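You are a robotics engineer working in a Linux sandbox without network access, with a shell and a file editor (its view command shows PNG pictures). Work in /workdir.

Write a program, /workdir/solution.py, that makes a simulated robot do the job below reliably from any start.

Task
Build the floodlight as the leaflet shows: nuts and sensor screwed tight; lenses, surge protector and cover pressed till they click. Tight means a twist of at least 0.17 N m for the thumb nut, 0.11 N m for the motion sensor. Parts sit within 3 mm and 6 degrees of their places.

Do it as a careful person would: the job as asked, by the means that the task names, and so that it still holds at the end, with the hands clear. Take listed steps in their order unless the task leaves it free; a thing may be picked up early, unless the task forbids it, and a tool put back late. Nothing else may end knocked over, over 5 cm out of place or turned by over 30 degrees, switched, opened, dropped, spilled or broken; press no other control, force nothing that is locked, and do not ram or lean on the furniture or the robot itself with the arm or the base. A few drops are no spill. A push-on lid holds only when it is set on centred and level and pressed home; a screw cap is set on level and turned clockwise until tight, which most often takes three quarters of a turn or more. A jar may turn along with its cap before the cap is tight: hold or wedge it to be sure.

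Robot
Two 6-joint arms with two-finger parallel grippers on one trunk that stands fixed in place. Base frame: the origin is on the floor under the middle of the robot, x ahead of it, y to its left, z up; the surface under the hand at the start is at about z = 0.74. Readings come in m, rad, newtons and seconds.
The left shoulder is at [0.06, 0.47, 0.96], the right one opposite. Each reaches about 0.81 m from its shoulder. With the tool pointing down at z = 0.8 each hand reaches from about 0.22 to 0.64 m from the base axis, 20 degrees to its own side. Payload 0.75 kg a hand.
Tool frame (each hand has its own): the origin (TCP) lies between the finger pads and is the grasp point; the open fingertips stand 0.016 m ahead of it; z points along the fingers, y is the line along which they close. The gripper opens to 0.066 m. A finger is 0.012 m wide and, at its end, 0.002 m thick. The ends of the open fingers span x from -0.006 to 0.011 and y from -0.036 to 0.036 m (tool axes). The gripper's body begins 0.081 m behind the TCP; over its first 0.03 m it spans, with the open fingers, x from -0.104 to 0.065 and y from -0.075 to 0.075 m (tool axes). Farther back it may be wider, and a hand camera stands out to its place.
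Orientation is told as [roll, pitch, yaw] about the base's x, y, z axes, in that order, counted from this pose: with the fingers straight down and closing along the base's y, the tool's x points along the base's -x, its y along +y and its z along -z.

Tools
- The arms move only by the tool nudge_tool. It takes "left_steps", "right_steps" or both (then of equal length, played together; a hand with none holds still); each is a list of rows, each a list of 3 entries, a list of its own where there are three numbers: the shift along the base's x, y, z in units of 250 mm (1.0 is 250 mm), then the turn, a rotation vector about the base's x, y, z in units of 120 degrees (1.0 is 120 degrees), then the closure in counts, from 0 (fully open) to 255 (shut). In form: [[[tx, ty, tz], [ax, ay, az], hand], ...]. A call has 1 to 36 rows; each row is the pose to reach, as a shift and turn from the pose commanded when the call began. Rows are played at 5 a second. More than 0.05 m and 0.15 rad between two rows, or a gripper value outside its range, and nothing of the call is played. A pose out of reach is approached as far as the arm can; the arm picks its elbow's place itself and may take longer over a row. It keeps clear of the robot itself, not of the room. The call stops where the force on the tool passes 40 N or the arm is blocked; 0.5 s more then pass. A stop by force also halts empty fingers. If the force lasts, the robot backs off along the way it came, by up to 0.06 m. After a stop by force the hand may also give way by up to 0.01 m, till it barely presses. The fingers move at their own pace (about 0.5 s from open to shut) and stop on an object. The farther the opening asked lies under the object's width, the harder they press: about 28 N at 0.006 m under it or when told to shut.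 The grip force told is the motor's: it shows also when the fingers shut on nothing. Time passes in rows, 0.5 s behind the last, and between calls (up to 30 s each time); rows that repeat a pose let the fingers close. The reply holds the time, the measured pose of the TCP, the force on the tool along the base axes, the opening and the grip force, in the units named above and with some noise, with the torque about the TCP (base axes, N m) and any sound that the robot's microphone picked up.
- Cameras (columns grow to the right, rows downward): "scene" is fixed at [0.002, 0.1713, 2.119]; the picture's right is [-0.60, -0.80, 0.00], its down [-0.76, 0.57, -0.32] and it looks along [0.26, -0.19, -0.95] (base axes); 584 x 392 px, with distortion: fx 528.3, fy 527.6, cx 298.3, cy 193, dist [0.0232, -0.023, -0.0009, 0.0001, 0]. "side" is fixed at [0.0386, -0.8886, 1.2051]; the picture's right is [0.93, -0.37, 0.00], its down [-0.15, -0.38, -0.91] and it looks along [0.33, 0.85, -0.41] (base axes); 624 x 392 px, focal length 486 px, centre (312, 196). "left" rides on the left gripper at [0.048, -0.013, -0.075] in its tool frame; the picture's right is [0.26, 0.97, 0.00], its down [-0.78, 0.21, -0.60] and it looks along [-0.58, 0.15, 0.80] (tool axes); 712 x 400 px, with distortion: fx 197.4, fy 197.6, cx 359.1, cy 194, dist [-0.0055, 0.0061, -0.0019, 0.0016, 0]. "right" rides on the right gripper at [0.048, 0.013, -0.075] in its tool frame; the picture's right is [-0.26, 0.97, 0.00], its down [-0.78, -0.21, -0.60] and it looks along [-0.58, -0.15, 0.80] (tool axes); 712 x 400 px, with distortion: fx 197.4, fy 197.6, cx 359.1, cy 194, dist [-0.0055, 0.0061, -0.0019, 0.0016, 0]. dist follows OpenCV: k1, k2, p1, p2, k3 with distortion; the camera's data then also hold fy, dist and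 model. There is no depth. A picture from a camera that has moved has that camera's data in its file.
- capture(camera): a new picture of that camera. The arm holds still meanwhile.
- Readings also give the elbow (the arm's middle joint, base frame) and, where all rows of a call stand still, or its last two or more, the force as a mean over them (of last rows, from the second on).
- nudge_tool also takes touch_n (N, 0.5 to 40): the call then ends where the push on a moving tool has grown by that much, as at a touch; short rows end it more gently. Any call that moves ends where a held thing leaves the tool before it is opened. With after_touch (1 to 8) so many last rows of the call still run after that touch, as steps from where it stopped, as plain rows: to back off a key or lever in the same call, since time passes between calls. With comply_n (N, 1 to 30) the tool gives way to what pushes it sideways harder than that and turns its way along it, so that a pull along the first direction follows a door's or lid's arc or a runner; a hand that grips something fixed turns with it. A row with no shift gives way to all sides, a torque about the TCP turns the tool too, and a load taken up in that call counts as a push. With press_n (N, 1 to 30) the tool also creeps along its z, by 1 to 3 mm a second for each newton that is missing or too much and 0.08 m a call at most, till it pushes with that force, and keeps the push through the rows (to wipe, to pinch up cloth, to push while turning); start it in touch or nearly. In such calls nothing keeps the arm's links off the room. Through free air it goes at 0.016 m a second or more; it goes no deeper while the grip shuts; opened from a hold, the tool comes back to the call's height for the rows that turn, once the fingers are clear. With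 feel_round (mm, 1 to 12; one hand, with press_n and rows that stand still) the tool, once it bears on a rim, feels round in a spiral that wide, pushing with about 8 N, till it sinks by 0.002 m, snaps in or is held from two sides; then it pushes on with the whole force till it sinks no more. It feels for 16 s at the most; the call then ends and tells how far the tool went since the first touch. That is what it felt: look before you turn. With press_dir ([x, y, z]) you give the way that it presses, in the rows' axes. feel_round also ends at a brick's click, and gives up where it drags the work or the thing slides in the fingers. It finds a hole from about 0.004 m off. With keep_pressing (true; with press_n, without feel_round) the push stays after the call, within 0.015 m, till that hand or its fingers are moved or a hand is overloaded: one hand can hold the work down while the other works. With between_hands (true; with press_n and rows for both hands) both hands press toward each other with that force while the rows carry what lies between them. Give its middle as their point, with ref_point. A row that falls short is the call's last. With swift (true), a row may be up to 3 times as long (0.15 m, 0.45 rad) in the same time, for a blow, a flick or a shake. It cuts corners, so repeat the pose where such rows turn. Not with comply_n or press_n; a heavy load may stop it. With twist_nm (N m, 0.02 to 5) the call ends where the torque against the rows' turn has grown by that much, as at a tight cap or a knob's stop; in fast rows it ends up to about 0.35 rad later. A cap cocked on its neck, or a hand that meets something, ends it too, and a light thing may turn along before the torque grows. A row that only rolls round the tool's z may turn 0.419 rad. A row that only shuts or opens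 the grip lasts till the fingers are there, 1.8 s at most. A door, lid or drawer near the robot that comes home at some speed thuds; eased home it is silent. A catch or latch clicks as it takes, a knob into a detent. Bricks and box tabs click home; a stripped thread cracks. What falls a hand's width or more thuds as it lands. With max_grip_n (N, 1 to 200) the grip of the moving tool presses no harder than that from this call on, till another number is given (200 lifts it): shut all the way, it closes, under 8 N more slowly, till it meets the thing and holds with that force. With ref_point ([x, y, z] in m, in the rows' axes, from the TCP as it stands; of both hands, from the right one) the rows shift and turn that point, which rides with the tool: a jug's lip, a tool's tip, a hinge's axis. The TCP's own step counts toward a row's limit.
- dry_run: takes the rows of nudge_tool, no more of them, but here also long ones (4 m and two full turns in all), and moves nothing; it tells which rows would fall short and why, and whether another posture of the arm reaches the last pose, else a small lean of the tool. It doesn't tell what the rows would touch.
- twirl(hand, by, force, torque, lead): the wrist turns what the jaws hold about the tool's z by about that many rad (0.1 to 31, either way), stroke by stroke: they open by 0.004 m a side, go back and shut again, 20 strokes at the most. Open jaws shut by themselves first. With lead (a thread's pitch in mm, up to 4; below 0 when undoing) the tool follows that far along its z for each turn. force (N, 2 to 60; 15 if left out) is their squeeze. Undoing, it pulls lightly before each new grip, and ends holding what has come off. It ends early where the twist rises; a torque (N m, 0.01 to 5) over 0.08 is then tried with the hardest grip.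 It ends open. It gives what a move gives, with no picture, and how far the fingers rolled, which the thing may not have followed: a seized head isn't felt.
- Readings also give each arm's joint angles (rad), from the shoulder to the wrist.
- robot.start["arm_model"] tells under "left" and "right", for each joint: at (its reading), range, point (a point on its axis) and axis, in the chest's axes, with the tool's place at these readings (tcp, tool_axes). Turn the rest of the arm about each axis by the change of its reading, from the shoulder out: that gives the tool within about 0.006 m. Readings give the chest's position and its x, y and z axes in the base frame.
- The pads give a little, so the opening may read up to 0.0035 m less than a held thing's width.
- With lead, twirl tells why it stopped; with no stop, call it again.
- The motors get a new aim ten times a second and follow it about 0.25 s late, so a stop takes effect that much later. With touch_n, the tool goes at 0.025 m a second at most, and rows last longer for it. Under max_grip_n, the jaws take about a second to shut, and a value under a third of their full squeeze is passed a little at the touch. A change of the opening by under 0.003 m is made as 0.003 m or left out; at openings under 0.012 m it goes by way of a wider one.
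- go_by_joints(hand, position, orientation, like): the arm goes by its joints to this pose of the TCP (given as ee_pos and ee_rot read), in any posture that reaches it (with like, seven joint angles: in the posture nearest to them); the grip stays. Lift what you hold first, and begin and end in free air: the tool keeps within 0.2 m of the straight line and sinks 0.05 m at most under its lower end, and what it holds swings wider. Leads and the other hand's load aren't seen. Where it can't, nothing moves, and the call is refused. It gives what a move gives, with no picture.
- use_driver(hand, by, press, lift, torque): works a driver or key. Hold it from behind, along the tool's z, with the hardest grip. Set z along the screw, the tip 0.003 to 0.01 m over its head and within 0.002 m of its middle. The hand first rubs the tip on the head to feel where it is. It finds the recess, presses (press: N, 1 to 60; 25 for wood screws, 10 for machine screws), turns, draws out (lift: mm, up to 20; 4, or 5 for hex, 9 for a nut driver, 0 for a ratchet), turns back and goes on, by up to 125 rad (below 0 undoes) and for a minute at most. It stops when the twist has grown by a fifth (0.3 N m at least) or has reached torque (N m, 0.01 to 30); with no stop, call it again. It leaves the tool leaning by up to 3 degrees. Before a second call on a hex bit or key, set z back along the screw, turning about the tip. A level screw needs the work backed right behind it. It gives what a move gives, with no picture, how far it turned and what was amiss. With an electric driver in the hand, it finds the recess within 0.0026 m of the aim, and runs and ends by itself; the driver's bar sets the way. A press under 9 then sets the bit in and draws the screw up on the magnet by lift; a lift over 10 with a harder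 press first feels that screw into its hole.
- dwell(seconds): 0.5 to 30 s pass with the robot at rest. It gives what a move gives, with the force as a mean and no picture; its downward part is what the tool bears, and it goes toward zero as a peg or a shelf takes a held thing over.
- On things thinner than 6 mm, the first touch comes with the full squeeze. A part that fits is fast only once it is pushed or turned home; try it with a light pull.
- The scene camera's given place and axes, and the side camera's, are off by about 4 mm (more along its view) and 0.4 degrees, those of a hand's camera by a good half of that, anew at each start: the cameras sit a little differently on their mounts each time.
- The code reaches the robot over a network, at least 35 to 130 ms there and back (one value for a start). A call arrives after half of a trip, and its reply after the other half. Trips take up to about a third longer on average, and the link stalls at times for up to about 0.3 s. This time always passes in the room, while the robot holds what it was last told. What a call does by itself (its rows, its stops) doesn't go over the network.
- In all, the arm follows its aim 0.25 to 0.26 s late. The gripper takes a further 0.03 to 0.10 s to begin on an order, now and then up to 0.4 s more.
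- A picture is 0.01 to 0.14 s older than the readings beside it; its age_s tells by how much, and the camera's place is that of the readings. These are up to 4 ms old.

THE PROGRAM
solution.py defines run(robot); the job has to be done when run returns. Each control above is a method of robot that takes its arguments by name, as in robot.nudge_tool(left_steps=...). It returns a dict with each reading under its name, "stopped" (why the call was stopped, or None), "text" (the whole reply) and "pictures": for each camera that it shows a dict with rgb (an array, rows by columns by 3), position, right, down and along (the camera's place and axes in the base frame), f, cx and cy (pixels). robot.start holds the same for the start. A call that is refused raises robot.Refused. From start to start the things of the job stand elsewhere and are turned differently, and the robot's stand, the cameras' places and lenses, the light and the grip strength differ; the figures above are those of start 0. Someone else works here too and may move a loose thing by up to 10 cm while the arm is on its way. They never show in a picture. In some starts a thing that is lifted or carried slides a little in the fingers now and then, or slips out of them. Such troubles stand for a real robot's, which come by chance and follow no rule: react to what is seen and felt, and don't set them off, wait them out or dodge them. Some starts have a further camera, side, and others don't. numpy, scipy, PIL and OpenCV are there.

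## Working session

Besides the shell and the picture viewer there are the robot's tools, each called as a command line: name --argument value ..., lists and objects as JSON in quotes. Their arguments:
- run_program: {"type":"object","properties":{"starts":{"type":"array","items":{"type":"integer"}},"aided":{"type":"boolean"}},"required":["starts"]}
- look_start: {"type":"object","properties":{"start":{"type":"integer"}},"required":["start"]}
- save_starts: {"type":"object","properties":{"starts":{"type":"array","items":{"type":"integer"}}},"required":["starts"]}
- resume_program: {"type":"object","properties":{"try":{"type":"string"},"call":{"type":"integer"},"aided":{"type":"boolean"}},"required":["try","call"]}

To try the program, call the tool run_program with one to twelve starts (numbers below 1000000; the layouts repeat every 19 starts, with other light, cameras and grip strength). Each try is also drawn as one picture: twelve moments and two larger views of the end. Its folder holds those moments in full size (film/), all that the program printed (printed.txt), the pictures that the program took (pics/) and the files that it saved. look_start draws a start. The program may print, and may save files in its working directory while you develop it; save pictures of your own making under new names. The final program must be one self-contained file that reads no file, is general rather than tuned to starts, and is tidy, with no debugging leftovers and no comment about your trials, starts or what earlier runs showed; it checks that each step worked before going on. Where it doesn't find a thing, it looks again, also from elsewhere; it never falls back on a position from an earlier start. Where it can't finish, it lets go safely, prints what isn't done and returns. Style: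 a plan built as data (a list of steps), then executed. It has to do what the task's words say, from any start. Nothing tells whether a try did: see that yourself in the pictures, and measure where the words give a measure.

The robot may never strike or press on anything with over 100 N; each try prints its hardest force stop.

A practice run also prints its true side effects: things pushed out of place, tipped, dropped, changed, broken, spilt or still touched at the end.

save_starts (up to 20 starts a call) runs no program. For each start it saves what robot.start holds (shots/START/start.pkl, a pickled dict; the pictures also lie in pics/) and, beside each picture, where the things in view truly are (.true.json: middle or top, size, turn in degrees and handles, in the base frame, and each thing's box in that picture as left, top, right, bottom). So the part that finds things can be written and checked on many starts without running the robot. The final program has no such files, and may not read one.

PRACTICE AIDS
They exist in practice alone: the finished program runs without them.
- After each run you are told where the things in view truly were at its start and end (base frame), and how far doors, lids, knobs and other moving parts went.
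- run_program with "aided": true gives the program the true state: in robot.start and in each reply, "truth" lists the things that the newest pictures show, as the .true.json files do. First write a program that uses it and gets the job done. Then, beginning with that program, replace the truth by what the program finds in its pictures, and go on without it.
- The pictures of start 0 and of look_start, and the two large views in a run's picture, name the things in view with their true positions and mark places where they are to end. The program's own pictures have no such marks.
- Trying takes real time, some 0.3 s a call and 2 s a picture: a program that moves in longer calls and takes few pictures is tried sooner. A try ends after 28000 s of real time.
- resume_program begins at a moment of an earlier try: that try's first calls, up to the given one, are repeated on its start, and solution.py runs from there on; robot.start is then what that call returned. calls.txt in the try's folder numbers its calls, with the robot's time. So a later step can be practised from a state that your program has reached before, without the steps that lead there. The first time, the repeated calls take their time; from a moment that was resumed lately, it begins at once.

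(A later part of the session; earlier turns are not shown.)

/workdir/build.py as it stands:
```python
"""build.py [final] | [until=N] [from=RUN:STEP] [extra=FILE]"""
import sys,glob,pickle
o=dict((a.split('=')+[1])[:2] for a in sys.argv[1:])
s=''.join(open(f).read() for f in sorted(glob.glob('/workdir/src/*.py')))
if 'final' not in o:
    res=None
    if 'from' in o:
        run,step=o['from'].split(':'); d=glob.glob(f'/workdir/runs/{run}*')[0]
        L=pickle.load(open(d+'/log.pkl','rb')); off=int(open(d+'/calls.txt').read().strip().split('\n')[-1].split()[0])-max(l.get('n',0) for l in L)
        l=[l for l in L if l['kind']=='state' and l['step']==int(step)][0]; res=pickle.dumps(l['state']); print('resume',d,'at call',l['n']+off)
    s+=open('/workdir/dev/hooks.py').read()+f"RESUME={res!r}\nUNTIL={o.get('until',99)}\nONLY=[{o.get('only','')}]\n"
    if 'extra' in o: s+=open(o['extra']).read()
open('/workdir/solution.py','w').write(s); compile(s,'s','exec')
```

```bash
cd /workdir && python3 build.py final && wc solution.py && sed -n 1,520p solution.py
```

```text
 1679 10343 84817 solution.py
"""Builds the floodlight in the order of its leaflet.

The fixed camera tells roughly where things lie. Each hand camera then fits edge models to what it
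sees: the floodlight's body and the fingers calibrate the arm, and the part in the fingers tells how
it is held. The soft joints are steered one by one across their friction.

Lengths are millimetres, angles radians and poses 4 x 4 matrices. A part's frame has its origin in
the middle of its underside, z up and y along its longer side.
"""
import contextlib
import functools
import itertools
import re
from dataclasses import dataclass, replace

import cv2
import numpy as np
from scipy.optimize import linear_sum_assignment, linprog
from scipy.sparse.csgraph import shortest_path
from scipy.spatial import ConvexHull
from scipy.spatial.transform import Rotation

DEG = np.pi / 180
TABLE = 740.0
UP = np.array([0.0, 0.0, 1.0])


class Trouble(Exception):
    """A step has not worked."""


# ---------------------------------------------------------------------------------------- geometry

def pose(shift=(0, 0, 0), turn=(0, 0, 0)):
    """The pose with that origin and that rotation vector or matrix."""
    result = np.eye(4)
    turn = np.array(turn, float)
    result[:3, :3] = turn if turn.ndim == 2 else cv2.Rodrigues(turn)[0]
    result[:3, 3] = shift
    return result


def level(x, y, z, yaw=0.0):
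    return pose((x, y, z), (0, 0, yaw))


def raised(frame, height):
    return level(0, 0, height) @ frame


def inverse(frame):
    return pose(-frame[:3, 3] @ frame[:3, :3], frame[:3, :3].T)


def carry(frame, points):
    return np.asarray(points) @ frame[:3, :3].T + frame[:3, 3]


def rotation_vector(matrix):
    return Rotation.from_matrix(matrix[:3, :3]).as_rotvec()


def twist(frame):
    """A pose as six numbers: its shift and its rotation vector."""
    return np.r_[frame[:3, 3], rotation_vector(frame)]


def untwist(six):
    return pose(six[:3], six[3:])


def difference(goal, start):
    """The shift and the turn from one pose to another, along the base's axes."""
    return np.r_[goal[:3, 3] - start[:3, 3], rotation_vector(goal[:3, :3] @ start[:3, :3].T)]


def heading(frame):
    """The turn about the upright axis, whichever side is up."""
    sense = np.where(frame[..., 2, 2] < 0, -1, 1)
    return np.arctan2(frame[..., 1, 0] - sense * frame[..., 0, 1], frame[..., 0, 0] + sense * frame[..., 1, 1])


def wrapped(angle):
    return (angle + np.pi) % (2 * np.pi) - np.pi


def slant(frame):
    return np.arccos(np.clip(frame[..., 2, 2], -1, 1))


def apart(first, second):
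    """The distance between two poses as seen from above."""
    return np.linalg.norm(first[:2, 3] - second[:2, 3])


def near(first, second, distance, angle):
    miss = difference(first, second)
    return np.linalg.norm(miss[:3]) < distance and np.linalg.norm(miss[3:]) < angle


def unit(vectors):
    return vectors / (np.linalg.norm(vectors, axis=-1, keepdims=True) + 1e-12)


def spread(x, y, z, roll, pitch, yaw):
    """The covariance of a twist from its deviations in millimetres and degrees."""
    return np.diag([x, y, z, roll * DEG, pitch * DEG, yaw * DEG]) ** 2


FINGERS_DOWN = pose(turn=(0, np.pi, 0))


# ------------------------------------------------------------------------------------------ shapes

def line_samples(start, end, step):
    start, end = np.array(start, float), np.array(end, float)
    count = int(np.linalg.norm(end - start) / step + 0.5)
    shares = (np.arange(count)[:, None] + 0.5) / max(count, 1)
    return start + shares * (end - start), np.tile(unit(end - start), (count, 1))


def circle_samples(centre, radius, height, step):
    angles = np.linspace(0, 2 * np.pi, max(6, int(2 * np.pi * radius / step)), endpoint=False)
    cos, sin = np.cos(angles), np.sin(angles)
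    return np.c_[centre + radius * np.c_[cos, sin], np.full(len(cos), height)], np.c_[-sin, cos, 0 * cos]


def slab_span(eye, rays, low, high):
    """Where rays enter and leave the room between parallel planes."""
    first, second = (low - eye) / rays, (high - eye) / rays
    return np.minimum(first, second), np.maximum(first, second)


def tube_span(eye, rays, centre, radius):
    """Where rays enter and leave an endless upright tube."""
    offset = eye[:2] - centre
    square, linear = (rays[:, :2] ** 2).sum(1), rays[:, :2] @ offset
    under_root = linear ** 2 - square * (offset @ offset - radius ** 2)
    root = np.sqrt(np.maximum(under_root, 0))
    return np.where(under_root > 0, (-linear - root) / square, np.inf), (root - linear) / square


class Block:
    """An upright box (two half sizes) or cylinder (a radius), with its rough colours and its holes."""

    def __init__(self, centre, half, heights, top, side=None, holes=()):
        self.centre, self.half = np.array(centre, float), np.array(half, float)
        self.low, self.high = heights
        self.top = np.ones(3) * top
        self.side = self.top / 2 if side is None else np.ones(3) * side
        self.holes = holes

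    def moved(self, x, y, z):
        holes = [(np.add(centre, (x, y)), radius) for centre, radius in self.holes]
        return Block(self.centre + (x, y), self.half, (self.low + z, self.high + z), self.top, self.side, holes)

    def cast(self, eye, rays, up):
        """The depth and the colour at which each ray meets the block, which is lit from above."""
        lid, floor = slab_span(eye[2], rays[:, 2], self.low, self.high)
        if self.half.ndim:
            near, far = slab_span(eye[:2], rays[:, :2], self.centre - self.half, self.centre + self.half)
            near, far = near.max(1), far.min(1)
        else:
            near, far = tube_span(eye, rays, self.centre, self.half)
        depth, on_top = np.maximum(near, lid), lid >= near
        depth[(depth > np.minimum(far, floor)) | (depth < 0)] = np.inf
        for centre, radius in self.holes:
            near, far = tube_span(eye, rays, np.array(centre), radius)
            inside = on_top & (near < lid) & (lid < far)
            depth[inside] = np.where(far < floor, far, np.inf)[inside]
            on_top &= ~inside
        light = on_top * np.sign(eye[2] - self.low) * up[2]
        if abs(up[2]) < 0.9:
            outward = (eye[:2] + np.minimum(depth, 1e6)[:, None] * rays[:, :2] - self.centre) / self.half
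            light += ~on_top * ((np.trunc(1.001 * outward) if self.half.ndim else outward) @ up[:2])
        return depth, self.side + np.clip(light, 0, 1)[:, None] * (self.top - self.side)

    def curves(self, eye, step):
        """Points and tangents on all that may show as an edge from the eye."""
        if self.half.ndim:
            corners = self.centre + self.half * [(1, 1), (-1, 1), (-1, -1), (1, -1)]
        else:
            offset = eye[:2] - self.centre
            opening = np.arccos(min(1.0, self.half / np.linalg.norm(offset)))
            angles = np.arctan2(offset[1], offset[0]) + np.array([-opening, opening])
            corners = self.centre + self.half * np.c_[np.cos(angles), np.sin(angles)]
        for corner in corners:
            yield line_samples((*corner, self.low), (*corner, self.high), step)
        for height in (self.high, self.low) if self.high - self.low > 1 else (self.high,):
            for centre, radius in self.holes:
                yield circle_samples(centre, radius, height, step)
            if self.half.ndim:
                for start, end in zip(corners, np.roll(corners, 1, 0)):
                    yield line_samples((*start, height), (*end, height), step)
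            else:
                yield circle_samples(self.centre, self.half, height, step)


class Hull:
    """The convex hull of some corners: it hides what lies behind it, but has no edges to be fitted."""

    def __init__(self, corners, colour):
        self.planes, self.colour = ConvexHull(corners).equations, np.ones(3) * colour

    def cast(self, eye, rays, up):
        slopes = rays @ self.planes[:, :3].T + 1e-9
        depths = -(self.planes[:, :3] @ eye + self.planes[:, 3]) / slopes
        near, far = np.where(slopes < 0, depths, 0).max(1), np.where(slopes > 0, depths, np.inf).min(1)
        return np.where(near < far, near, np.inf), np.tile(self.colour, (len(rays), 1))

    def curves(self, eye, step):
        return ()


def cast(scene, eye, rays):
    """The depth and the colour that a scene, a list of (shape, pose) pairs, has along each ray."""
    depth, colour = np.full(len(rays), np.inf), np.tile(WOOD, (len(rays), 1))
    for shape, frame in scene:
        local_eye, local_rays = carry(inverse(frame), eye), rays @ frame[:3, :3] + 1e-12
        for solid in shape:
            own_depth, own_colour = solid.cast(local_eye, local_rays, frame[2, :3])
            nearer = own_depth < depth
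            depth[nearer], colour[nearer] = own_depth[nearer], own_colour[nearer]
    return depth, colour


def walls(centre, half, thickness, heights):
    """The four walls of a rim or a pocket."""
    (x, y), (depth, width), inset = centre, half, thickness / 2
    return [block for sign in (-1, 1) for block in (
        Block((x + sign * (depth - inset), y), (inset, width), heights, 135, 55),
        Block((x, y + sign * (width - inset)), (depth, inset), heights, 135, 55))]


def dome(radius, base, top, colour, layers):
    """Half an ellipsoid as a stack of discs."""
    angles = np.arange(1, layers + 1) / (layers + 1) * np.pi / 2
    return [Block((0, 0), radius * np.cos(a), (base, base + (top - base) * np.sin(a)), colour, colour)
            for a in angles]


def finger_corners(opening):
    """The corners of each finger in the tool's frame."""
    corners = [(x, y, 17) for x in (-2.5, 11) for y in (-0.7, 3.5)]
    corners += [(-14.5, -0.7, -56), (-14.5, 30, -56), (25, -0.7, -40), (26, 30, -40)]
    return [(np.array(corners) + (0, opening / 2, 0)) * (1, side, 1) for side in (-1, 1)]


def finger_shape(opening):
    """Both fingers and their roots in the tool's frame."""
    outline = (-15, -53), (-15, -90), (33, -90), (33, -48), (26, -39)
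    roots = [[(x, side * (y + opening / 2), z) for x, z in outline for y in (-0.7, 48)] for side in (-1, 1)]
    return [Hull(corners, 42) for corners in finger_corners(opening) + roots]


def hand_points(tool, opening):
    """Points on the outside of the fingers and on the gripper's body."""
    fingers = [(x, opening / 2 + 3 + 0.37 * back, FINGER_REACH - back)
               for back in (0, 8, 16, 23, 30, 50) for x in (-3 - back / 6, 3.5, 10 + back / 4)]
    housing = [(65, 18, -85), (57, 18, -81), (24, 75, -81), (-24, 75, -81), (26, 59, -55), (-26, 59, -55),
               (-60, 30, -95), (-104, 30, -100), (-104, 10, -100), (-104, 30, -140), (80, 40, -130), (80, 13, -130),
               (24, 75, -110), (-24, 75, -110)]
    points = np.array([(x, side * y, z, 1) for x, y, z in fingers + housing for side in (-1, 1)])
    return points @ tool[..., :3, :].swapaxes(-1, -2)


def platform_distance(points):
    """How far these points keep off the platform that the arms stand on, which overhangs the table."""
    return np.maximum(points[..., 0] - PLATFORM_EDGE, np.abs(points[..., 2] - 806) - 39).min(-1)


WOOD = np.array([130.0, 98.0, 72.0])
IVORY, FROSTED, YELLOW, BRASS, GLARE = (220, 212, 198), (215, 222, 220), (235, 210, 70), (110, 70, 12), 240
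ROW_X, STUD_Y, LENS_PITCH = -37.0, 88.0, 30.0
FLOOR_Z, PAD_Z, STUD_Z, POCKET_Z, BOSS_Z = 23.0, 33.0, 50.0, 29.0, 31.0
FULL_OPENING, FINGER_REACH, PLATFORM_EDGE = 66.1, 16.0, 178.0

PLATFORM_SHAPE = [Hull(list(itertools.product((-150, PLATFORM_EDGE), (-600, 600), (768, 832))), 60)]
LEAFLET_SHAPE = [Hull([(x, y, z) for x, z in ((-6, 0), (-6, 16), (130, 275), (200, 0)) for y in (-216, 216)], 230)]
MAT_SHAPE = [Block((0, 0), (100, 160), (2.9, 3), (62, 95, 72), (62, 95, 72))]
RACK_SHAPE = [Block((0, 0), (60, 70), (0, 6), WOOD), Block((0, 0), (82, 10), (0, 5), 200),
              *[Block((0, y), (60, 5), (6, 16), WOOD) for y in (-55, 55)]]
BODY_SHAPE = [
    Block((0, 0), (75, 125), (18, FLOOR_Z), 115, 55),
    Block((ROW_X, 0), (15.75, 99.8), (FLOOR_Z, PAD_Z), 225, 90),
    Block((38, -72), 10.9, (FLOOR_Z, BOSS_Z), 45, 42),
    Block((38, -72), 5, (BOSS_Z, 40), 45, 45),
    *[Block((ROW_X, y), 2.9, (PAD_Z, STUD_Z - 1), 160, 160) for y in (-STUD_Y, STUD_Y)],
    *walls((0, 0), (75, 125), 2.5, (FLOOR_Z, 27.1)),
    *walls((38, 68.2), (20.7, 37.8), 1.8, (FLOOR_Z, POCKET_Z)),
    *walls((38, 6.1), (14.9, 14.9), 2.2, (FLOOR_Z, POCKET_Z)),
    Hull(list(itertools.product((-74, 74), (-124, 124), (3, 18))), 55),
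    Hull(list(itertools.product((28, 48), (125, 144), (8, 26))), 55),
]
BOARD_LOOKS = [[Block((0, 0), (22.1, 100.1), (0, 3), 240, 170, [((0, y), 3.3) for y in (-STUD_Y, STUD_Y)])]]
PLATE_HOLES = [((0, y), 3.2) for y in (-STUD_Y, STUD_Y)] + [((0, n * LENS_PITCH), 10) for n in range(-2, 3)]
PLATE_LOOKS = [[Block((0, 0), (20, 100), (0, 6), top, 32, PLATE_HOLES)] for top in (70, 105)]
NUT_LOOKS = [[Block((0, 0), 12.15, (5, 12.2), top, BRASS), Block((0, 0), 11.3, (12.2, 13), top, top),
              Block((0, 0), 7, (0, 5), top, BRASS), Block((0, 0), 3, (-0.05, 13.05), (60, 40, 10))]
             for top in ((185, 130, 35), (240, 215, 95), GLARE)]
LENS_LOOKS = [[Block((0, 0), 12, (6.4, 15.3), FROSTED, 195), *dome(12.5, 15.3, 17.1, FROSTED, 3),
               Block((0, 0), 9.8, (5.9, 6.4), 150, 150), Block((0, 0), 8.5, (0, 6.4), FROSTED, 150)]]
SURGE_LABELS = ([Block((x, 0), (2, 6.3), (24, 24.1), (190, 205, 235)) for x in (-3.2, 3.2)],
                [Block((0, y), (6.3, 2), (24, 24.1), (190, 205, 235)) for y in (-3.2, 3.2)])
SURGE_LOOKS = [[Block((0, 0), (11.75, 11.75), (0, 24), top, (35, 55, 100)), *label]
               for top in ((70, 105, 165), (140, 160, 215), GLARE) for label in SURGE_LABELS]
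DRIVER_STRIPES = [Block((side * (18.05 - half), 0), (half, 35), (22, 22.1), (90, 135, 205), 130)
                  for half in (1.85, 1.1) for side in (-1, 1)]
DRIVER_LOOKS = [[Block((0, 0), (18, 35), (0, 22), 235, 130), stripe] for stripe in DRIVER_STRIPES]
COVER_LOOKS = [[Block((0, 0), (24, 60.5), (0, 30), 165, 85), Block((0, 0), (8.1, 35.1), (30, 30.1), YELLOW, YELLOW)]]
SENSOR_LOOKS = [[Block((0, 0), 16, (0, 14), 38, 32), Block((0, 0), 14, (14, 16), IVORY, IVORY),
                 *dome(14, 15.5, 29.3, IVORY, 8)]]


# ------------------------------------------------------------------------------------------ vision

CHANNELS = np.array([[1 / 3, 1 / 3, 1 / 3], [1.2, -1.2, 0], [0.6, 0.6, -1.2]])


@dataclass
class Edges:
    """Samples on the visible edges of a shape."""
    points: np.ndarray      # in the shape's frame
    pixels: np.ndarray
    normals: np.ndarray     # across the edge, in the picture
    contrast: np.ndarray    # the change of the channels that is expected along the normal
    slopes: np.ndarray      # pixels along the normal for each part of the shape's twist


@dataclass
class Fit:
    """Where a shape was found, how surely, and which share of its edges the picture bears out."""
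    pose: np.ndarray
    covariance: np.ndarray
    score: float
    shape: list
    edges: float = 0.0      # how many samples of them are in view

    @property
    def evidence(self):
        """Unlike the score, this grows with the edges that are explained."""
        return max(self.score - 0.45, 0) * self.edges


def sample(image, pixels):
    grid = pixels.reshape(len(pixels), -1, 2).astype(np.float32)
    values = cv2.remap(image, grid, None, cv2.INTER_LINEAR, borderMode=cv2.BORDER_REPLICATE)
    return values.reshape(pixels.shape[:-1] + image.shape[2:])


class View:
    """A picture with its camera."""

    def __init__(self, picture):
        axes = np.array([picture["right"], picture["down"], picture["along"]]).T
        self.pose = pose(np.array(picture["position"]) * 1000, rotation_vector(axes))
        self.focal = np.array([picture["f"], picture.get("fy", picture["f"])])
        self.centre = np.array([picture["cx"], picture["cy"]])
        self.distortion = picture.get("dist", np.zeros(5))
        self.rgb = np.asarray(picture["rgb"], np.float32)
        self.channels = (self.rgb @ CHANNELS.T).astype(np.float32)
        self.foreground = []

    def project(self, points):
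        local = carry(inverse(self.pose), points)
        depth = np.maximum(local[..., 2], 1e-3)
        x, y = np.clip(local[..., 0] / depth, -3, 3), np.clip(local[..., 1] / depth, -3, 3)
        (k1, k2, p1, p2, k3), r = self.distortion, x * x + y * y
        gain = 1 + r * (k1 + r * (k2 + r * k3))
        return self.centre + self.focal * np.stack([x * gain + 2 * p1 * x * y + p2 * (r + 2 * x * x),
                                                    y * gain + 2 * p2 * x * y + p1 * (r + 2 * y * y)], -1)

    def shows(self, pixels):
        return ((pixels > 4) & (pixels < np.array(self.rgb.shape[1::-1]) - 5)).all(-1)

    def edges(self, shape, frame, scene):
        """The edges that the shape should show at that pose among the other things."""
        eye = carry(inverse(frame), self.pose[:3, 3])
        step = 4 * np.linalg.norm(eye) / self.focal[0]
        points, tangents = map(np.vstack, zip(*[c for solid in shape for c in solid.curves(eye, step)]))
        seen = self.shows(self.project(carry(frame, points)))
        points, tangents = points[seen], tangents[seen]
        across = unit(np.cross(points - eye, tangents))
        pixels = self.project(carry(frame, points))
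        motion = np.stack([self.project(carry(frame, points + d)) - pixels for d in np.eye(3) / 20], -1) * 20
        normals = unit(np.einsum("nij,nj->ni", motion, tangents))[:, ::-1] * (1, -1)
        normals *= np.sign(np.einsum("ni,nij,nj->n", normals, motion, across))[:, None]
        slopes = np.einsum("ni,nij->nj", normals, motion)
        rays = np.vstack([unit(points - eye) + side * across for side in (3e-4, -3e-4)]) @ frame[:3, :3].T
        depth, colour = cast([(shape, frame), *scene, *self.foreground], self.pose[:3, 3], rays)
        contrast = (colour[:len(points)] - colour[len(points):]) @ CHANNELS.T
        keep = depth.reshape(2, -1).min(0) > np.linalg.norm(points - eye, axis=1) - 1.2
        keep &= np.linalg.norm(contrast, axis=1) > 12
        return Edges(points[keep], pixels[keep], normals[keep], contrast[keep],
                     np.c_[slopes, np.cross(points, slopes)][keep])

    def measure(self, edges, reach):
        """How far along its normal each edge really lies, and how strong it is."""
        steps = np.arange(-reach - 1.5, reach + 1.6, 0.5)
        normals = edges.normals[:, None, None]
        pixels = (edges.pixels[:, None, None] + normals * steps[:, None, None]
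                  + normals[..., ::-1] * (1, -1) * np.array([[-1.5], [-0.5], [0.5], [1.5]]))
        profile = np.einsum("nsc,nc->ns", sample(self.channels, pixels).mean(2), unit(edges.contrast))
        rise = (profile[:, 4:] + profile[:, 3:-1] - profile[:, 1:-3] - profile[:, :-4]) / 3
        before, here, after, steps = rise[:, :-2], rise[:, 1:-1], rise[:, 2:], steps[3:-3]
        peaks = np.where((here >= before) & (here > after), np.maximum(here, 0), 0)
        offsets = steps + 0.25 * np.clip((before - after) / np.minimum(before - 2 * here + after, -1e-6), -1, 1)
        best = np.arange(len(peaks)), (peaks * np.exp(-(steps / reach) ** 2)).argmax(1)
        return offsets[best], peaks[best]

    def search(self, edges, frame, covariance, blur):
        """The twist, drawn from that covariance, under which the edges suit the picture best."""
        random = np.random.default_rng(0)
        chosen = random.permutation(len(edges.points))[:250]
        points, wanted = edges.points[chosen], unit(edges.contrast[chosen])
        wanted = np.c_[wanted * edges.normals[chosen, :1], wanted * edges.normals[chosen, 1:]]
        weights = np.minimum(np.linalg.norm(edges.contrast[chosen], axis=1), 120)
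        mean = np.zeros(6)
        for sigma in np.geomspace(blur, 1.0, int(3 + blur)):
            smooth = cv2.GaussianBlur(self.channels, (0, 0), sigma) * (sigma / 8)
            twists = random.multivariate_normal(mean, covariance, 600)
            moved = points @ Rotation.from_rotvec(-twists[:, 3:]).as_matrix() + twists[:, None, :3]
            pixels = self.project(carry(frame, moved))
            rise = np.concatenate([sample(cv2.Sobel(smooth, -1, *d), pixels) for d in ((1, 0), (0, 1))], -1)
            best = twists[np.argsort(np.tanh((rise * wanted).sum(2) / 14) @ weights)[-40:]]
            mean, covariance = best.mean(0), 1.3 * np.cov(best.T)
        return mean

    def fit(self, shape, frame, covariance, scene=()):
        """Finds a shape near the expected pose; the covariance is that of a twist in its own frame."""
        edges = self.edges(shape, frame, scene)
        if len(edges.points) < 8:
            return Fit(frame, covariance, 0.0, shape)
        doubt = np.sqrt(np.einsum("ni,ij,nj->n", edges.slopes, covariance, edges.slopes).mean())
        change = self.search(edges, frame, covariance, min(0.7 * doubt, 7)) if doubt > 2 else np.zeros(6)
        prior = np.linalg.inv(covariance)
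        for reach in (4, 3, 2, 2):
            edges = self.edges(shape, frame @ untwist(change), scene)
            if len(edges.points) < 8:
                return Fit(frame, covariance, 0.0, shape)
            offsets, strength = self.measure(edges, reach)
            misses = offsets
            for _ in range(6):
                weights = 1.5 * strength ** 2 / (strength ** 2 + 100) / (1 + (4 * misses / reach) ** 2)
                information = prior + edges.slopes.T @ (edges.slopes * weights[:, None])
                step = np.linalg.solve(information, edges.slopes.T @ (weights * offsets) - prior @ change)
                misses = offsets - edges.slopes @ step
            change = change + step
        borne_out = np.clip(strength / 6 - 0.3, 0, 1) * np.clip(2 - 1.5 * np.abs(misses), 0, 1)
        score, amount = np.average(borne_out, 0, np.minimum(np.linalg.norm(edges.contrast, axis=1) / 80, 1), True)
        return Fit(frame @ untwist(change), np.linalg.inv(information), score, shape, amount)

    def find(self, looks, guesses, scene=(), convincing=0.75):
        """Tries guesses, each a pose and a covariance, till one convinces; a later one has to be clearly better."""
        best = None
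        for frame, covariance in guesses:
            fit = max((self.fit(shape, frame, covariance, scene) for shape in looks), key=lambda fit: fit.score)
            if best is None or fit.score > best.score + 0.1:
                best = fit
            if best.score > convincing:
                break
        return best

# --------------------------------------------------------------------------------------------- arm

JOINTS = [0, 1, 3, 4, 5, 6]
STIFFNESS = np.array([43e3, 265e3, 227e3, 78e3, 37e3, 10.4e3])      # N mm for each radian
ERROR_SIZES = np.r_[np.array([1.5, 0.4, 0.4, 3.5, 3.5, 3.5]) * DEG,  # the joints' zeros
                    8, 8, 2.5,                                       # the arm's place
                    2.5, 2.5, 2.5, np.full(3, 0.3 * DEG)]            # the camera's mount
ROLL_RANGE, WRIST_STRAIN = 155 * DEG, 2.6 * DEG
LIGHT_GRIP, FIRM_GRIP = 9, 200
WRIST_LENGTH, WRIST_REACH, ARM_LENGTH = 200.0, 590.0, 606.0


class Arm:
    """One arm with its camera. Poses are true ones, as far as the calibration knows them."""

    def __init__(self, robot, name):
        self.robot, self.name = robot, name
        model, chest = robot.start["arm_model"][name], np.array(robot.start["chest position"])
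        self.zero = np.array(model["at"])[JOINTS]
        self.axes = unit(np.array(model["axis"])[JOINTS])
        self.pivots = (np.array(model["point"])[JOINTS] + chest) * 1000
        self.zero_tool = pose((model["tcp"] + chest) * 1000, rotation_vector(np.array(model["tool_axes"]).T))
        self.mount = inverse(self.zero_tool) @ View(robot.start["pictures"][name]).pose
        self.errors, self.covariance = np.zeros(len(ERROR_SIZES)), np.diag(ERROR_SIZES ** 2)
        self.joints = self.zero     # as they are read
        self.aim = self.zero        # as they are meant to be
        self.command = self.zero    # as they are told to be: ahead of the aim by sag, friction and load
        self.load = np.zeros(6)
        self.opening, self.closure, self.grip = FULL_OPENING, 0, FIRM_GRIP
        self.clicked = False
        self.read(robot.start)

    # kinematics

    def forward(self, joints):
        """The tool's pose and its Jacobian for these joint angles."""
        frame, axes, pivots = np.eye(4), [], []
        for axis, pivot, angle in zip(self.axes, self.pivots, joints - self.zero):
            axes.append(frame[:3, :3] @ axis)
            pivots.append(carry(frame, pivot))
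            turn = cv2.Rodrigues(axis * angle)[0]
            frame = frame @ pose(pivot - turn @ pivot, turn)
        tool = frame @ self.zero_tool
        return tool, np.c_[np.cross(axes, tool[:3, 3] - pivots), axes].T

    def tool_at(self, joints, errors):
        return pose(errors[6:9]) @ self.forward(joints + errors[:6])[0]

    def camera_at(self, errors):
        return self.tool_at(self.joints, errors) @ self.mount @ untwist(errors[9:])

    @property
    def tool(self):
        return self.tool_at(self.joints, self.errors)

    def stretch(self, tool):
        """The way from the shoulder to the wrist."""
```

```bash
cd /workdir && sed -n 520,1000p solution.py
```

```text
        """The way from the shoulder to the wrist."""
        return tool[..., :3, 3] - WRIST_LENGTH * tool[..., :3, 2] - self.pivots[1] - self.errors[6:9]

    def roll(self, tool):
        """How far the hand is turned from its middle position, anticlockwise as seen from above."""
        way = self.stretch(tool)
        return wrapped(heading(tool @ FINGERS_DOWN) - np.arctan2(way[..., 1], way[..., 0]))

    def reaches(self, tool):
        """Whether the joints allow that pose, with neither the elbow nor the wrist quite straight."""
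        way, fingers, lean = self.stretch(tool), tool[..., :3, 2], slant(tool @ FINGERS_DOWN)
        length = np.linalg.norm(way, axis=-1)
        forearm = np.arcsin(way[..., 2] / length) - np.arccos(np.minimum(length / ARM_LENGTH, 1))
        bend = forearm - np.arctan2(fingers[..., 2], (fingers * unit(way * (1, 1, 0))).sum(-1))
        return ((170 < length) & (length < WRIST_REACH + 5) & (16 * DEG < bend) & (bend < 115 * DEG)
                & (lean < 58 * DEG) & (np.abs(self.roll(tool)) + np.maximum(lean - 20 * DEG, 0) < ROLL_RANGE))

    def within_reach(self, tool):
        """That pose, leaned towards the shoulder as far as the wrist needs it."""
        for _ in range(120):
            way = self.stretch(tool)
            if np.linalg.norm(way) < WRIST_REACH:
                break
            tool = pose(tool[:3, 3], cv2.Rodrigues(unit(np.cross(way, UP)) * DEG / 2)[0] @ tool[:3, :3])
        return tool

    def solve(self, goal):
        """The joint readings at which the tool has that pose."""
        joints = self.zero.copy()
        (x, y, _), (start_x, start_y, _) = self.stretch(goal), self.stretch(self.zero_tool)
        joints[0] += self.axes[0, 2] * wrapped(np.arctan2(y, x) - np.arctan2(start_y, start_x))
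        joints[5] += self.axes[5, 2] * (self.roll(goal) - self.roll(self.zero_tool))
        for _ in range(50):
            tool, jacobian = self.forward(joints)
            miss = difference(pose(-self.errors[6:9]) @ goal, tool)
            if np.abs(miss).max() < 1e-5:
                return joints - self.errors[:6]
            step = np.linalg.lstsq(jacobian, miss, rcond=None)[0]
            joints += step / max(1, 3 * np.abs(step).max())
        raise Trouble(f"the {self.name} arm doesn't reach {goal[:3, 3].round()}")

    def posture(self, goal):
        """The joint readings for that pose, drawn away from the platform as far as the hand needs it."""
        opening = FULL_OPENING * (1 - self.closure / 255) or self.opening
        for way in itertools.count(0, 2):
            tool = self.within_reach(level(way, 0, 0) @ goal)
            joints = self.solve(tool)
            if platform_distance(hand_points(np.array([tool, self.forward(joints)[0]]), opening)).min() > 3:
                return joints

    # senses

    def read(self, reply):
        reading = Rotation.from_euler("xyz", reply[f"{self.name}_ee_rot"]).as_matrix()
        self.joints = np.array(reply[f"{self.name}_joint angles"])[JOINTS]
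        self.refine_joints(pose(np.array(reply[f"{self.name}_ee_pos"]) * 1000, reading) @ FINGERS_DOWN)
        self.opening = reply[f"{self.name}_gripper_width"] * 1000
        self.listen(reply)

    def listen(self, reply):
        """A part clicks as it goes home, and pops if it comes out again."""
        for sound in re.findall(r"\b(snap|click|pop)\b", reply["text"]):
            self.clicked = sound != "pop"

    def refine_joints(self, reading):
        """The tool's pose is read more finely than the joints are."""
        weights = np.array([10, 10, 10, 3000, 3000, 3000])
        tool, jacobian = self.forward(self.joints)
        slopes, miss = jacobian * weights[:, None], difference(reading, tool) * weights
        self.joints = self.joints + np.linalg.solve(slopes.T @ slopes + 2e5 * np.eye(6), slopes.T @ miss)

    def look(self):
        reply = self.robot.capture(camera=self.name)
        self.listen(reply)
        view = View(reply["pictures"][self.name])
        self.refine_joints(view.pose @ inverse(self.mount))
        self.place(view)
        return view

    def place(self, view):
        """Tells a view where it truly is, and what of the robot is in its way."""
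        view.pose = self.camera_at(self.errors)
        view.foreground = [(finger_shape(self.opening), self.tool), (PLATFORM_SHAPE, np.eye(4))]

    def sighting(self, seen, frame, errors):
        """The twist between a sighting and the pose that these errors foretell, with its slopes."""
        def miss(trial):
            return twist(inverse(self.camera_at(trial) @ seen) @ frame)

        here = miss(errors)
        return here, np.array([(miss(errors + d) - here) / d.sum() for d in np.diag(ERROR_SIZES / 100)]).T

    def doubt(self, view, frame):
        """The covariance of the place where something at that pose appears."""
        slopes = self.sighting(inverse(view.pose) @ frame, frame, self.errors)[1]
        return slopes @ self.covariance @ slopes.T

    def calibrate(self, view, fit, frame):
        """Learns the arm's errors from the fit of something that truly is at that pose."""
        seen, before = inverse(view.pose) @ fit.pose, self.errors
        self.covariance[6:9, 6:9] += np.diag([0.4, 0.4, 0.2]) ** 2
        noise = fit.covariance + spread(0.15, 0.15, 0.2, 0.12, 0.12, 0.08)
        for _ in range(3):
            miss, slopes = self.sighting(seen, frame, self.errors)
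            gain = self.covariance @ slopes.T @ np.linalg.inv(slopes @ self.covariance @ slopes.T + noise)
            self.errors = before - gain @ (miss + slopes @ (before - self.errors))
        self.covariance = self.covariance - gain @ slopes @ self.covariance
        self.place(view)

    # motion

    def lead(self, joints, sense):
        """How far the commands have to be ahead of joints that move in that sense, 1 or -1."""
        load = 0.3 + np.linalg.norm(self.stretch(self.forward(joints)[0])[:2]) / 860
        sag, friction = np.array([[0, 3 + 17 * load, 10, 0, 0, 0], [1.5, 15 * load, 6, 0, 0, 0]]) / 1000
        return friction * sense - sag

    def anchor(self):
        """Makes the commanded pose known again; rows only count from it."""
        self.aim, self.command, self.load = self.joints, self.joints, np.zeros(6)
        command = self.joints + self.lead(self.joints, 0)
        tool = self.forward(command)[0] @ FINGERS_DOWN
        self.read(self.robot.go_by_joints(hand=self.name, position=(tool[:3, 3] / 1000).tolist(),
                                          orientation=Rotation.from_matrix(tool[:3, :3]).as_euler("xyz").tolist(),
                                          like=np.insert(command, 2, 0).tolist()))
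        self.command = command

    def play(self, commands, step=45.0, turn=0.125, rest=0, **options):
        """Leads the commanded pose along straight lines through these joint angles."""
        origin, rows = self.forward(self.command)[0], []
        for first, second in zip([self.command, *commands], commands):
            start, middle, end = (self.forward(joints)[0] for joints in (first, (first + second) / 2, second))
            angle = np.linalg.norm(difference(middle, start)[3:]) + np.linalg.norm(difference(end, middle)[3:])
            count = int(max(np.linalg.norm(end[:3, 3] - start[:3, 3]) / step, angle / turn)) + 1
            for share in np.arange(1, count + 1) / count:
                tool = self.forward(first + share * (second - first))[0]
                tool[:3, 3] = start[:3, 3] + share * (end[:3, 3] - start[:3, 3])
                change = difference(tool, origin)
                rows.append([(change[:3] / 250).tolist(), (change[3:] / (120 * DEG)).tolist(), self.closure])
        rows += rows[-1:] * rest
        if len(rows) > 36:
            commands = commands if len(commands) > 1 else [(self.command + commands[0]) / 2, *commands]
            self.play(commands[:len(commands) // 2], step, turn)
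            self.play(commands[len(commands) // 2:], step, turn, rest, **options)
            return
        reply = self.robot.nudge_tool(**{f"{self.name}_steps": rows}, **options)
        self.read(reply)
        self.command = commands[-1]
        if reply["stopped"] or "out of reach" in reply["text"]:
            self.anchor()
        if reply["stopped"]:
            raise Trouble(f"the {self.name} arm has {reply['stopped']}")

    def move(self, *goals, **options):
        """Goes through free air along straight lines."""
        commands = []
        for goal in goals:
            before, self.aim = self.aim, self.posture(goal)
            commands.append(self.aim + self.lead(self.aim, np.clip(1000 * (self.aim - before), -1, 1)))
        self.load = np.zeros(6)
        self.play(commands, **options)

    def travel(self, goal, height):
        """Goes to a pose with the tool at least that high on its way across."""
        self.move(*[raised(tool, height - tool[2, 3]) for tool in (self.tool, goal) if tool[2, 3] < height - 3],
                  goal, rest=1)

    def way(self, goal, step):
        """Poses on the straight way to that one, both ends included."""
        start, turn = self.tool[:3, 3], self.solve(self.within_reach(goal)) - self.joints
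        return [pose(start + share * (goal[:3, 3] - start),
                     self.tool_at(self.joints + share * turn, self.errors)[:3, :3])
                for share in np.linspace(0, 1, 2 + int(apart(self.tool, goal) / step))]

    def miss(self, goal, point):
        """The way that a point of the tool's frame still has to go: x, y, z and the turn about z."""
        return difference(goal @ pose(point), self.tool @ pose(point))[[0, 1, 2, 5]]

    def within(self, goal, point, aside, upright):
        miss = self.miss(goal, point)
        return max(np.linalg.norm(miss[:2]), abs(miss[3]) * 80) < aside and abs(miss[2]) < upright

    def steer(self, goal, point, gain=0.7, slack=0.0, step=6.0, force=0.0):
        """One small step of that point: the shoulder sets its height, the wrist all else."""
        jacobian = self.forward(self.joints + self.errors[:6])[1]
        jacobian[:3] += np.cross(jacobian[3:].T, self.tool[:3, :3] @ point).T
        slopes, miss = jacobian[[0, 1, 2, 5]], self.miss(goal, point)
        way = np.clip(miss * (gain, gain, abs(miss[2]) > slack, gain), -step, step)
        swing = np.linalg.solve(slopes[:, [1, 3, 4, 5]], way)[0] * (way[2] != 0)
        change = np.eye(6)[1] * (self.joints[1] + swing - self.aim[1])
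        drift = slopes[:, 1] * (change[1] + gain * (swing - change[1]))
        change[3:] = np.linalg.solve(slopes[[0, 1, 3], 3:], (way - drift)[[0, 1, 3]])
        strain = (self.command - self.load - self.joints)[3:]
        change[3:] = np.clip(change[3:], -WRIST_STRAIN - strain, WRIST_STRAIN - strain)
        lead = self.command - self.aim - self.load
        self.aim, self.load = self.aim + change, -force * jacobian[2] / STIFFNESS
        senses = (1, 1) if force or way[2] < 0 else (-2, -1) if way[2] else (-0.35, 0.35)
        lead[1] = np.clip(self.command[1] - self.joints[1], *(self.lead(self.aim, sense)[1] for sense in senses))
        self.play([self.aim + lead + self.load], step=8, rest=int(force > 5))
        return self.miss(goal, point)

    def bear(self, force):
        """Stays where it is and pushes down with that force."""
        self.steer(self.tool, (0, 0, 0), gain=0, slack=1, force=force)

    def settle(self, goal, point, aside, upright, tries=7):
        """Steers till the point is within these distances."""
        for _ in range(tries):
            if not self.within(goal, point, aside, upright):
                self.steer(goal, point, slack=upright, step=8)

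    def lower(self, goal, point):
        """Lowers the point till it rests, and insists only while it is in line; gives the way that is left."""
        height, aside, stalls = np.inf, 0.0, 0
        while height > 0.3 and stalls < (2 if aside < 1.4 else 1):
            self.steer(raised(goal, -2), point, gain=0, step=5, force=1 + 3 * stalls)
            miss = self.miss(goal, point)
            stalls = stalls + 1 if height + miss[2] < 0.6 else 0
            height, aside = -miss[2], np.linalg.norm(miss[:2])
        return max(height, 0) + aside

    def spin(self, angle):
        """Rolls the hand anticlockwise; gives the clockwise twist, in newton metres, with which it ends."""
        change = np.eye(6)[5] * angle * np.sign(self.axes[5, 2])
        self.aim = self.aim + change
        self.play([self.command + change], turn=0.4, rest=1)
        return (self.joints - self.command)[5] * np.sign(self.axes[5, 2]) * STIFFNESS[5] / 1000

    def open(self, width, rest=1):
        self.closure = int(255 * np.clip(1 - width / FULL_OPENING, 0, 1))
        self.play([self.command], rest=rest, max_grip_n=self.grip)

    def squeeze(self, grip):
        """Shuts the fingers with at most so many newtons."""
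        if (self.closure, self.grip) != (255, grip):
            self.grip = grip
            self.open(0, rest=2)


# -------------------------------------------------------------------------------------------- plan

@dataclass(eq=False)
class Kind:
    """A kind of part; the fingers close across its width."""
    name: str
    looks: list         # the shapes as which it may show, each with its bulk first
    size: tuple         # width, length, height
    tips: float         # how far over its underside the fingertips hold it
    turns: int          # how many turns about its upright axis leave it the same
    rest: float = 0.0   # how far over the table it waits
    traits: tuple = ()  # for a small part, the range of each of the traits that Chart.traits tells

    def mismatch(self, traits):
        return np.linalg.norm((traits - np.clip(traits, *np.transpose(self.traits))) / TRAIT_UNITS)

    def underside(self, step):
        """Points all over its underside."""
        xs, ys = (np.linspace(-side / 2, side / 2, 2 + int(side / step)) for side in self.size[:2])
        return np.array(list(itertools.product(xs, ys, [0.0])))

    def skin(self):
        """Points on its edges."""
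        return np.vstack([points for solid in self.looks[0] for points, _ in solid.curves(np.full(3, 1e3), 5)])

    def span(self, frame):
        """The heights of its lowest and its highest point."""
        heights = carry(frame, self.skin)[:, 2]
        return heights.min(), heights.max()

    def middle(self, frame):
        return carry(frame, self.size[2] / 2 * UP)

    def tipped(self, frame, tilt, way):
        """Its pose in the same place when it is tipped from upright about a level axis that points that way."""
        turn = level(0, 0, 0, heading(frame)) @ pose(turn=tilt * np.array([np.cos(way), np.sin(way), 0]))
        x, y, _ = self.middle(frame) - self.middle(turn)
        return level(x, y, self.span(frame)[0] - self.span(turn)[0]) @ turn

    def stances(self, frame, tilts, ways):
        """Its poses in the same place when it is tipped by these degrees in so many ways."""
        return [self.tipped(frame, tilt * DEG, 2 * np.pi * n / ways)
                for tilt in tilts for n in range(ways if tilt % 180 else 1)]

    def twins(self, frame):
        """All poses in which it is the same as in that one."""
        return frame @ np.array([level(0, 0, 0, 2 * np.pi * n / self.turns) for n in range(self.turns)])

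    def doubt(self, x, y, z, roll, pitch, yaw):
        return spread(x, y, z, roll, pitch, yaw if self.turns < ROUND else 0.01)

    def gap(self, first, second):
        """How far its underside has to go, at the most, from one pose to another."""
        return np.linalg.norm(carry(first, self.underside(500)) - carry(second, self.underside(500)), axis=1).max()

    def levelled(self, frame):
        """That pose without the tilts that are too slight to be told from a picture."""
        up = unit(frame[2, :3] * (np.abs(frame[2, :3]) > np.minimum(6 / np.array(self.size), 0.3)))
        top = self.middle(frame) + frame[:3, :3] @ up * (np.abs(up) @ self.size) / 2
        axis = np.cross(frame[:3, :3] @ up, UP)
        return pose(top, unit(axis) * np.arcsin(np.linalg.norm(axis))) @ pose(-top) @ frame


ROUND = 24
TRAIT_UNITS = np.array([0.06, 0.06, 15, 1.5, 0.04])
BOARD = Kind("diode board", BOARD_LOOKS, (44, 200, 3), -4.0, 2, rest=16)
PLATE = Kind("lens plate", PLATE_LOOKS, (40, 200, 6), 0.0, 2, rest=16)
NUT = Kind("thumb nut", NUT_LOOKS, (24.5, 24.5, 13), 4.0, ROUND,
           traits=((0, 0.6), (0.1, 1.3), (50, 99), (14, 25), (0, 0.2)))
LENS = Kind("lens", LENS_LOOKS, (24, 24, 18), 9.7, ROUND,
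            traits=((0.97, 1.1), (0.06, 0.22), (62, 99), (22.5, 24.8), (0, 0.06)))
SURGE = Kind("surge protector", SURGE_LOOKS, (24, 24, 24), 12.0, 4,
             traits=((0.6, 1.3), (-1.5, -0.15), (35, 99), (0, 30), (0, 1)))
DRIVER = Kind("lamp driver", DRIVER_LOOKS, (36, 70, 22), 11.0, 2)
COVER = Kind("gear cover", COVER_LOOKS, (48, 121, 30), 14.0, 2)
SENSOR = Kind("motion sensor", SENSOR_LOOKS, (32, 32, 29), 4.5, ROUND,
              traits=((0.95, 1.1), (0.05, 0.26), (15, 50), (26, 31), (0, 0.1)))
MAT = Kind("body on its mat", [MAT_SHAPE + BODY_SHAPE], (200, 320, 3), 0, 1)
BODY = Kind("body", [BODY_SHAPE], (150, 270, 23), 0, 1)
RACK = Kind("rack", [RACK_SHAPE], (165, 140, 16), 0, 2)
LEAFLET = Kind("leaflet", [LEAFLET_SHAPE], (600, 430, 120), 0, 1)


@dataclass(eq=False)
class Step:
    """One part to be put on the body."""
    kind: Kind
    seat: tuple         # where its underside ends, in the body's frame
    entry: float        # the height at which it meets what guides it
    left: float         # how near its seat it is once it is guided
    fastening: str      # "lay", "press" or "screw"
    lean: float         # how far the hand may lean at the seat
    torque: float = 0   # the twist, in newton metres, at which it is tight
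    turns: float = 0    # how many turns its thread runs freely


PLAN = [
    Step(BOARD, (ROW_X, 0, PAD_Z), STUD_Z, 7, "lay", 23 * DEG),
    Step(PLATE, (ROW_X, 0, PAD_Z + 3), STUD_Z, 7, "lay", 23 * DEG),
    *[Step(NUT, (ROW_X, y, PAD_Z + 9), STUD_Z, 8.5, "screw", 5 * DEG, 0.17, 6) for y in (-STUD_Y, STUD_Y)],
    *[Step(LENS, (ROW_X, n * LENS_PITCH, PAD_Z + 3), PAD_Z + 9, 3.3, "press", 17 * DEG) for n in range(-2, 3)],
    Step(SURGE, (38, 6, FLOOR_Z), POCKET_Z, 3.5, "press", 17 * DEG),
    Step(DRIVER, (38, 68, FLOOR_Z), POCKET_Z, 2.9, "lay", 23 * DEG),
    Step(COVER, (38, 48.5, FLOOR_Z), FLOOR_Z + 24, 8.5, "press", 17 * DEG),
    Step(SENSOR, (38, -72, BOSS_Z), BOSS_Z + 9.5, 8.5, "screw", 9 * DEG, 0.11, 3),
]


@dataclass(eq=False)
class Thing:
    """A part where it was last seen."""
    kind: Kind
    pose: np.ndarray

    def among(self, things):
        """How many of these things are of its kind and in its place."""
        return sum(other.kind is self.kind and apart(other.pose, self.pose) < 18 for other in things)

    def distance(self, points):
        """How far these points are from it."""
        local, size = carry(inverse(self.pose), points), np.array(self.kind.size)
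        radius = size[0] / 2 * (self.kind.turns == ROUND)
        aside = np.linalg.norm(np.maximum(np.abs(local[..., :2]) - size[:2] / 2 + radius, 0), axis=-1) - radius
        return np.max([aside, local[..., 2] - size[2], -local[..., 2] - self.kind.rest], 0)


# ------------------------------------------------------------------------------------------ search

CELL = 2.0


def grid_points(centre, half):
    """A level grid at about the height of the parts' tops."""
    xs, ys = (middle + CELL * np.arange(-int(way / CELL), int(way / CELL) + 1) for middle, way in zip(centre, half))
    return np.stack(np.broadcast_arrays(xs[:, None], ys, TABLE + 16), -1)


def blurred(image, width):
    return cv2.GaussianBlur(image.astype(np.float32), (0, 0), width / CELL)


def warmth(rgb):
    return np.log(rgb[..., 0] / rgb[..., 2])


def marks(rgb):
    """How much greyer, brighter and yellower than the wood each colour is, from 0 to 1."""
    warmer = warmth(rgb) - warmth(WOOD)
    return np.clip(np.dstack([-5 * warmer - 0.6, rgb.mean(2) / 90 - 1.25, 4 * warmer - 0.6]), 0, 1).astype(np.float32)


class Chart:
    """A picture laid flat on the table and evened out by the colour of its wood."""

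    def __init__(self, view, centre=(470, 0), half=(290, 600)):
        self.view, self.centre, self.points = view, centre, grid_points(centre, half)
        pixels = view.project(self.points)
        rgb = sample(view.rgb, pixels) + 1
        tint = np.log(rgb[..., :2] / rgb[..., 1:])
        brown = view.shows(pixels) & (warmth(rgb) > 0.16) & ((0 < tint) & (tint < 0.5)).all(-1)
        usual = np.median(tint[brown], 0) if brown.any() else 0
        wood = blurred(brown & (np.abs(tint - usual) < 0.1).all(-1), 3) > 0.8
        weights = np.dstack([wood] * 3) + 1e-5
        self.rgb = rgb * WOOD * blurred(weights, 40) / blurred(rgb * weights, 40)
        self.rgb[~np.pad(view.shows(pixels)[6:-6, 6:-6], 6)] = WOOD
        self.blank(view.foreground)

    def render(self, scene, points):
        eye = self.view.pose[:3, 3]
        depth, colour = cast(scene, eye, unit(points - eye).reshape(-1, 3))
        return depth.reshape(points.shape[:2]), colour.reshape(points.shape)

    def blank(self, scene):
        """Paints out what is already known."""
        self.rgb[blurred(np.isfinite(self.render(scene, self.points)[0]), 3) > 0.1] = WOOD

    def blank_mat(self):
        self.rgb[blurred(self.rgb[..., 1] > 1.1 * self.rgb[..., ::2].max(2), 3) > 0.12] = WOOD

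    def blank_unchanged(self, earlier):
        change = np.linalg.norm(blurred(np.log((self.rgb + 30) / (earlier.rgb + 30)), 1.5) @ CHANNELS.T, axis=-1)
        self.rgb[blurred(change > np.maximum(0.08, 0.3 * cv2.dilate(change, np.ones((7, 7)))), 3) < 0.55] = WOOD

    def match(self, kind):
        """The score and the level pose with which a large thing suits the chart best; its holes count most."""
        found, picture, height = [], cv2.pyrDown(marks(self.rgb)), TABLE + kind.rest
        for yaw in np.linspace(0, 2 * np.pi / kind.turns, (24 + kind.size[1] // 5) // kind.turns, endpoint=False):
            frame = level(*self.centre, height, yaw)
            half = np.round((np.abs(frame[:2, :2]) @ kind.size[:2] / 2 + 14) / (2 * CELL)) * 2 * CELL
            template = marks(self.render([(kind.looks[0], frame)], grid_points(self.centre, half)[::2, ::2])[1])
            nearness = blurred(template.max(2), 4)
            window = np.float32((nearness > 0.06) + 6 * (nearness > 0.45) * (template.max(2) == 0))
            template = blurred(template, 1)
            common = sum(cv2.filter2D(picture[..., n], -1, template[..., n]) for n in range(3))
            scores = 2 * common / (cv2.filter2D((picture ** 2).sum(2), -1, window) + (template ** 2).sum())
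            x, y, _ = self.points[::2, ::2].reshape(-1, 3)[scores.argmax()]
            found.append((scores.max(), level(x, y, height, yaw)))
        return max(found, key=lambda match: match[0])

    def spots(self):
        """The places of all small things that stand out, each with its traits."""
        odd = marks(self.rgb).max(2)
        scores = blurred(odd, 7) - blurred(odd, 16)
        peaks = (scores == cv2.dilate(scores, np.ones((17, 17)))) & (scores > 0.27)
        return [(point, self.traits(point)) for point in self.points[peaks]]

    def traits(self, point):
        """A spot's middle against its rim, its coldest tint, its darkest shade, its width and its squareness."""
        offsets = (self.points - point) @ (1, 1j, 0)
        rgb, offsets = self.rgb[np.abs(offsets) < 22], offsets[np.abs(offsets) < 22]
        light, radius = rgb.mean(1), np.abs(offsets)
        rim = np.median(light[(radius > 6) & (radius < 10)])
        bright = np.clip(2 * (light - WOOD.mean()) / max(rim - WOOD.mean(), 20) - 0.5, 1e-6, 1) * (radius < 18)
        offsets = offsets - np.average(offsets, weights=bright)
        return np.array([light[radius < 4.5].min() / rim, np.percentile(warmth(rgb[radius < 18]), 5),
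                         np.percentile(light, 4), 2 * CELL * np.sqrt(bright.sum() / np.pi),
                         abs(bright @ offsets ** 4) / (bright @ np.abs(offsets) ** 4)])

    def leaflet(self):
        """The pose of the leaflet's foot, with x pointing away from the robot."""
        bright = self.rgb.mean(2) > 150
        labels = cv2.connectedComponents(bright.astype(np.uint8))[1]
        sheet = bright & (labels == np.bincount(labels[bright], minlength=1).argmax())
        columns = np.flatnonzero(sheet.any(0))
        if len(columns) * CELL < 280:
            return None
        foot = self.points[sheet.argmax(0)[columns], columns]
        slope = np.median(foot[40:, 0] - foot[:-40, 0]) / (40 * CELL)
        offsets = foot[:, 0] - slope * foot[:, 1]
        return level(*foot[np.abs(offsets - np.median(offsets)) < 5, :2].mean(0), TABLE, -np.arctan(slope))


# ------------------------------------------------------------------------------------------- table

class Table:
    """What is known of the things on the table."""

    def __init__(self):
        self.body = self.mat = self.leaflet = self.rack = None
        self.loose = []         # the parts that wait
        self.known = []         # the same, as of the look before
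```

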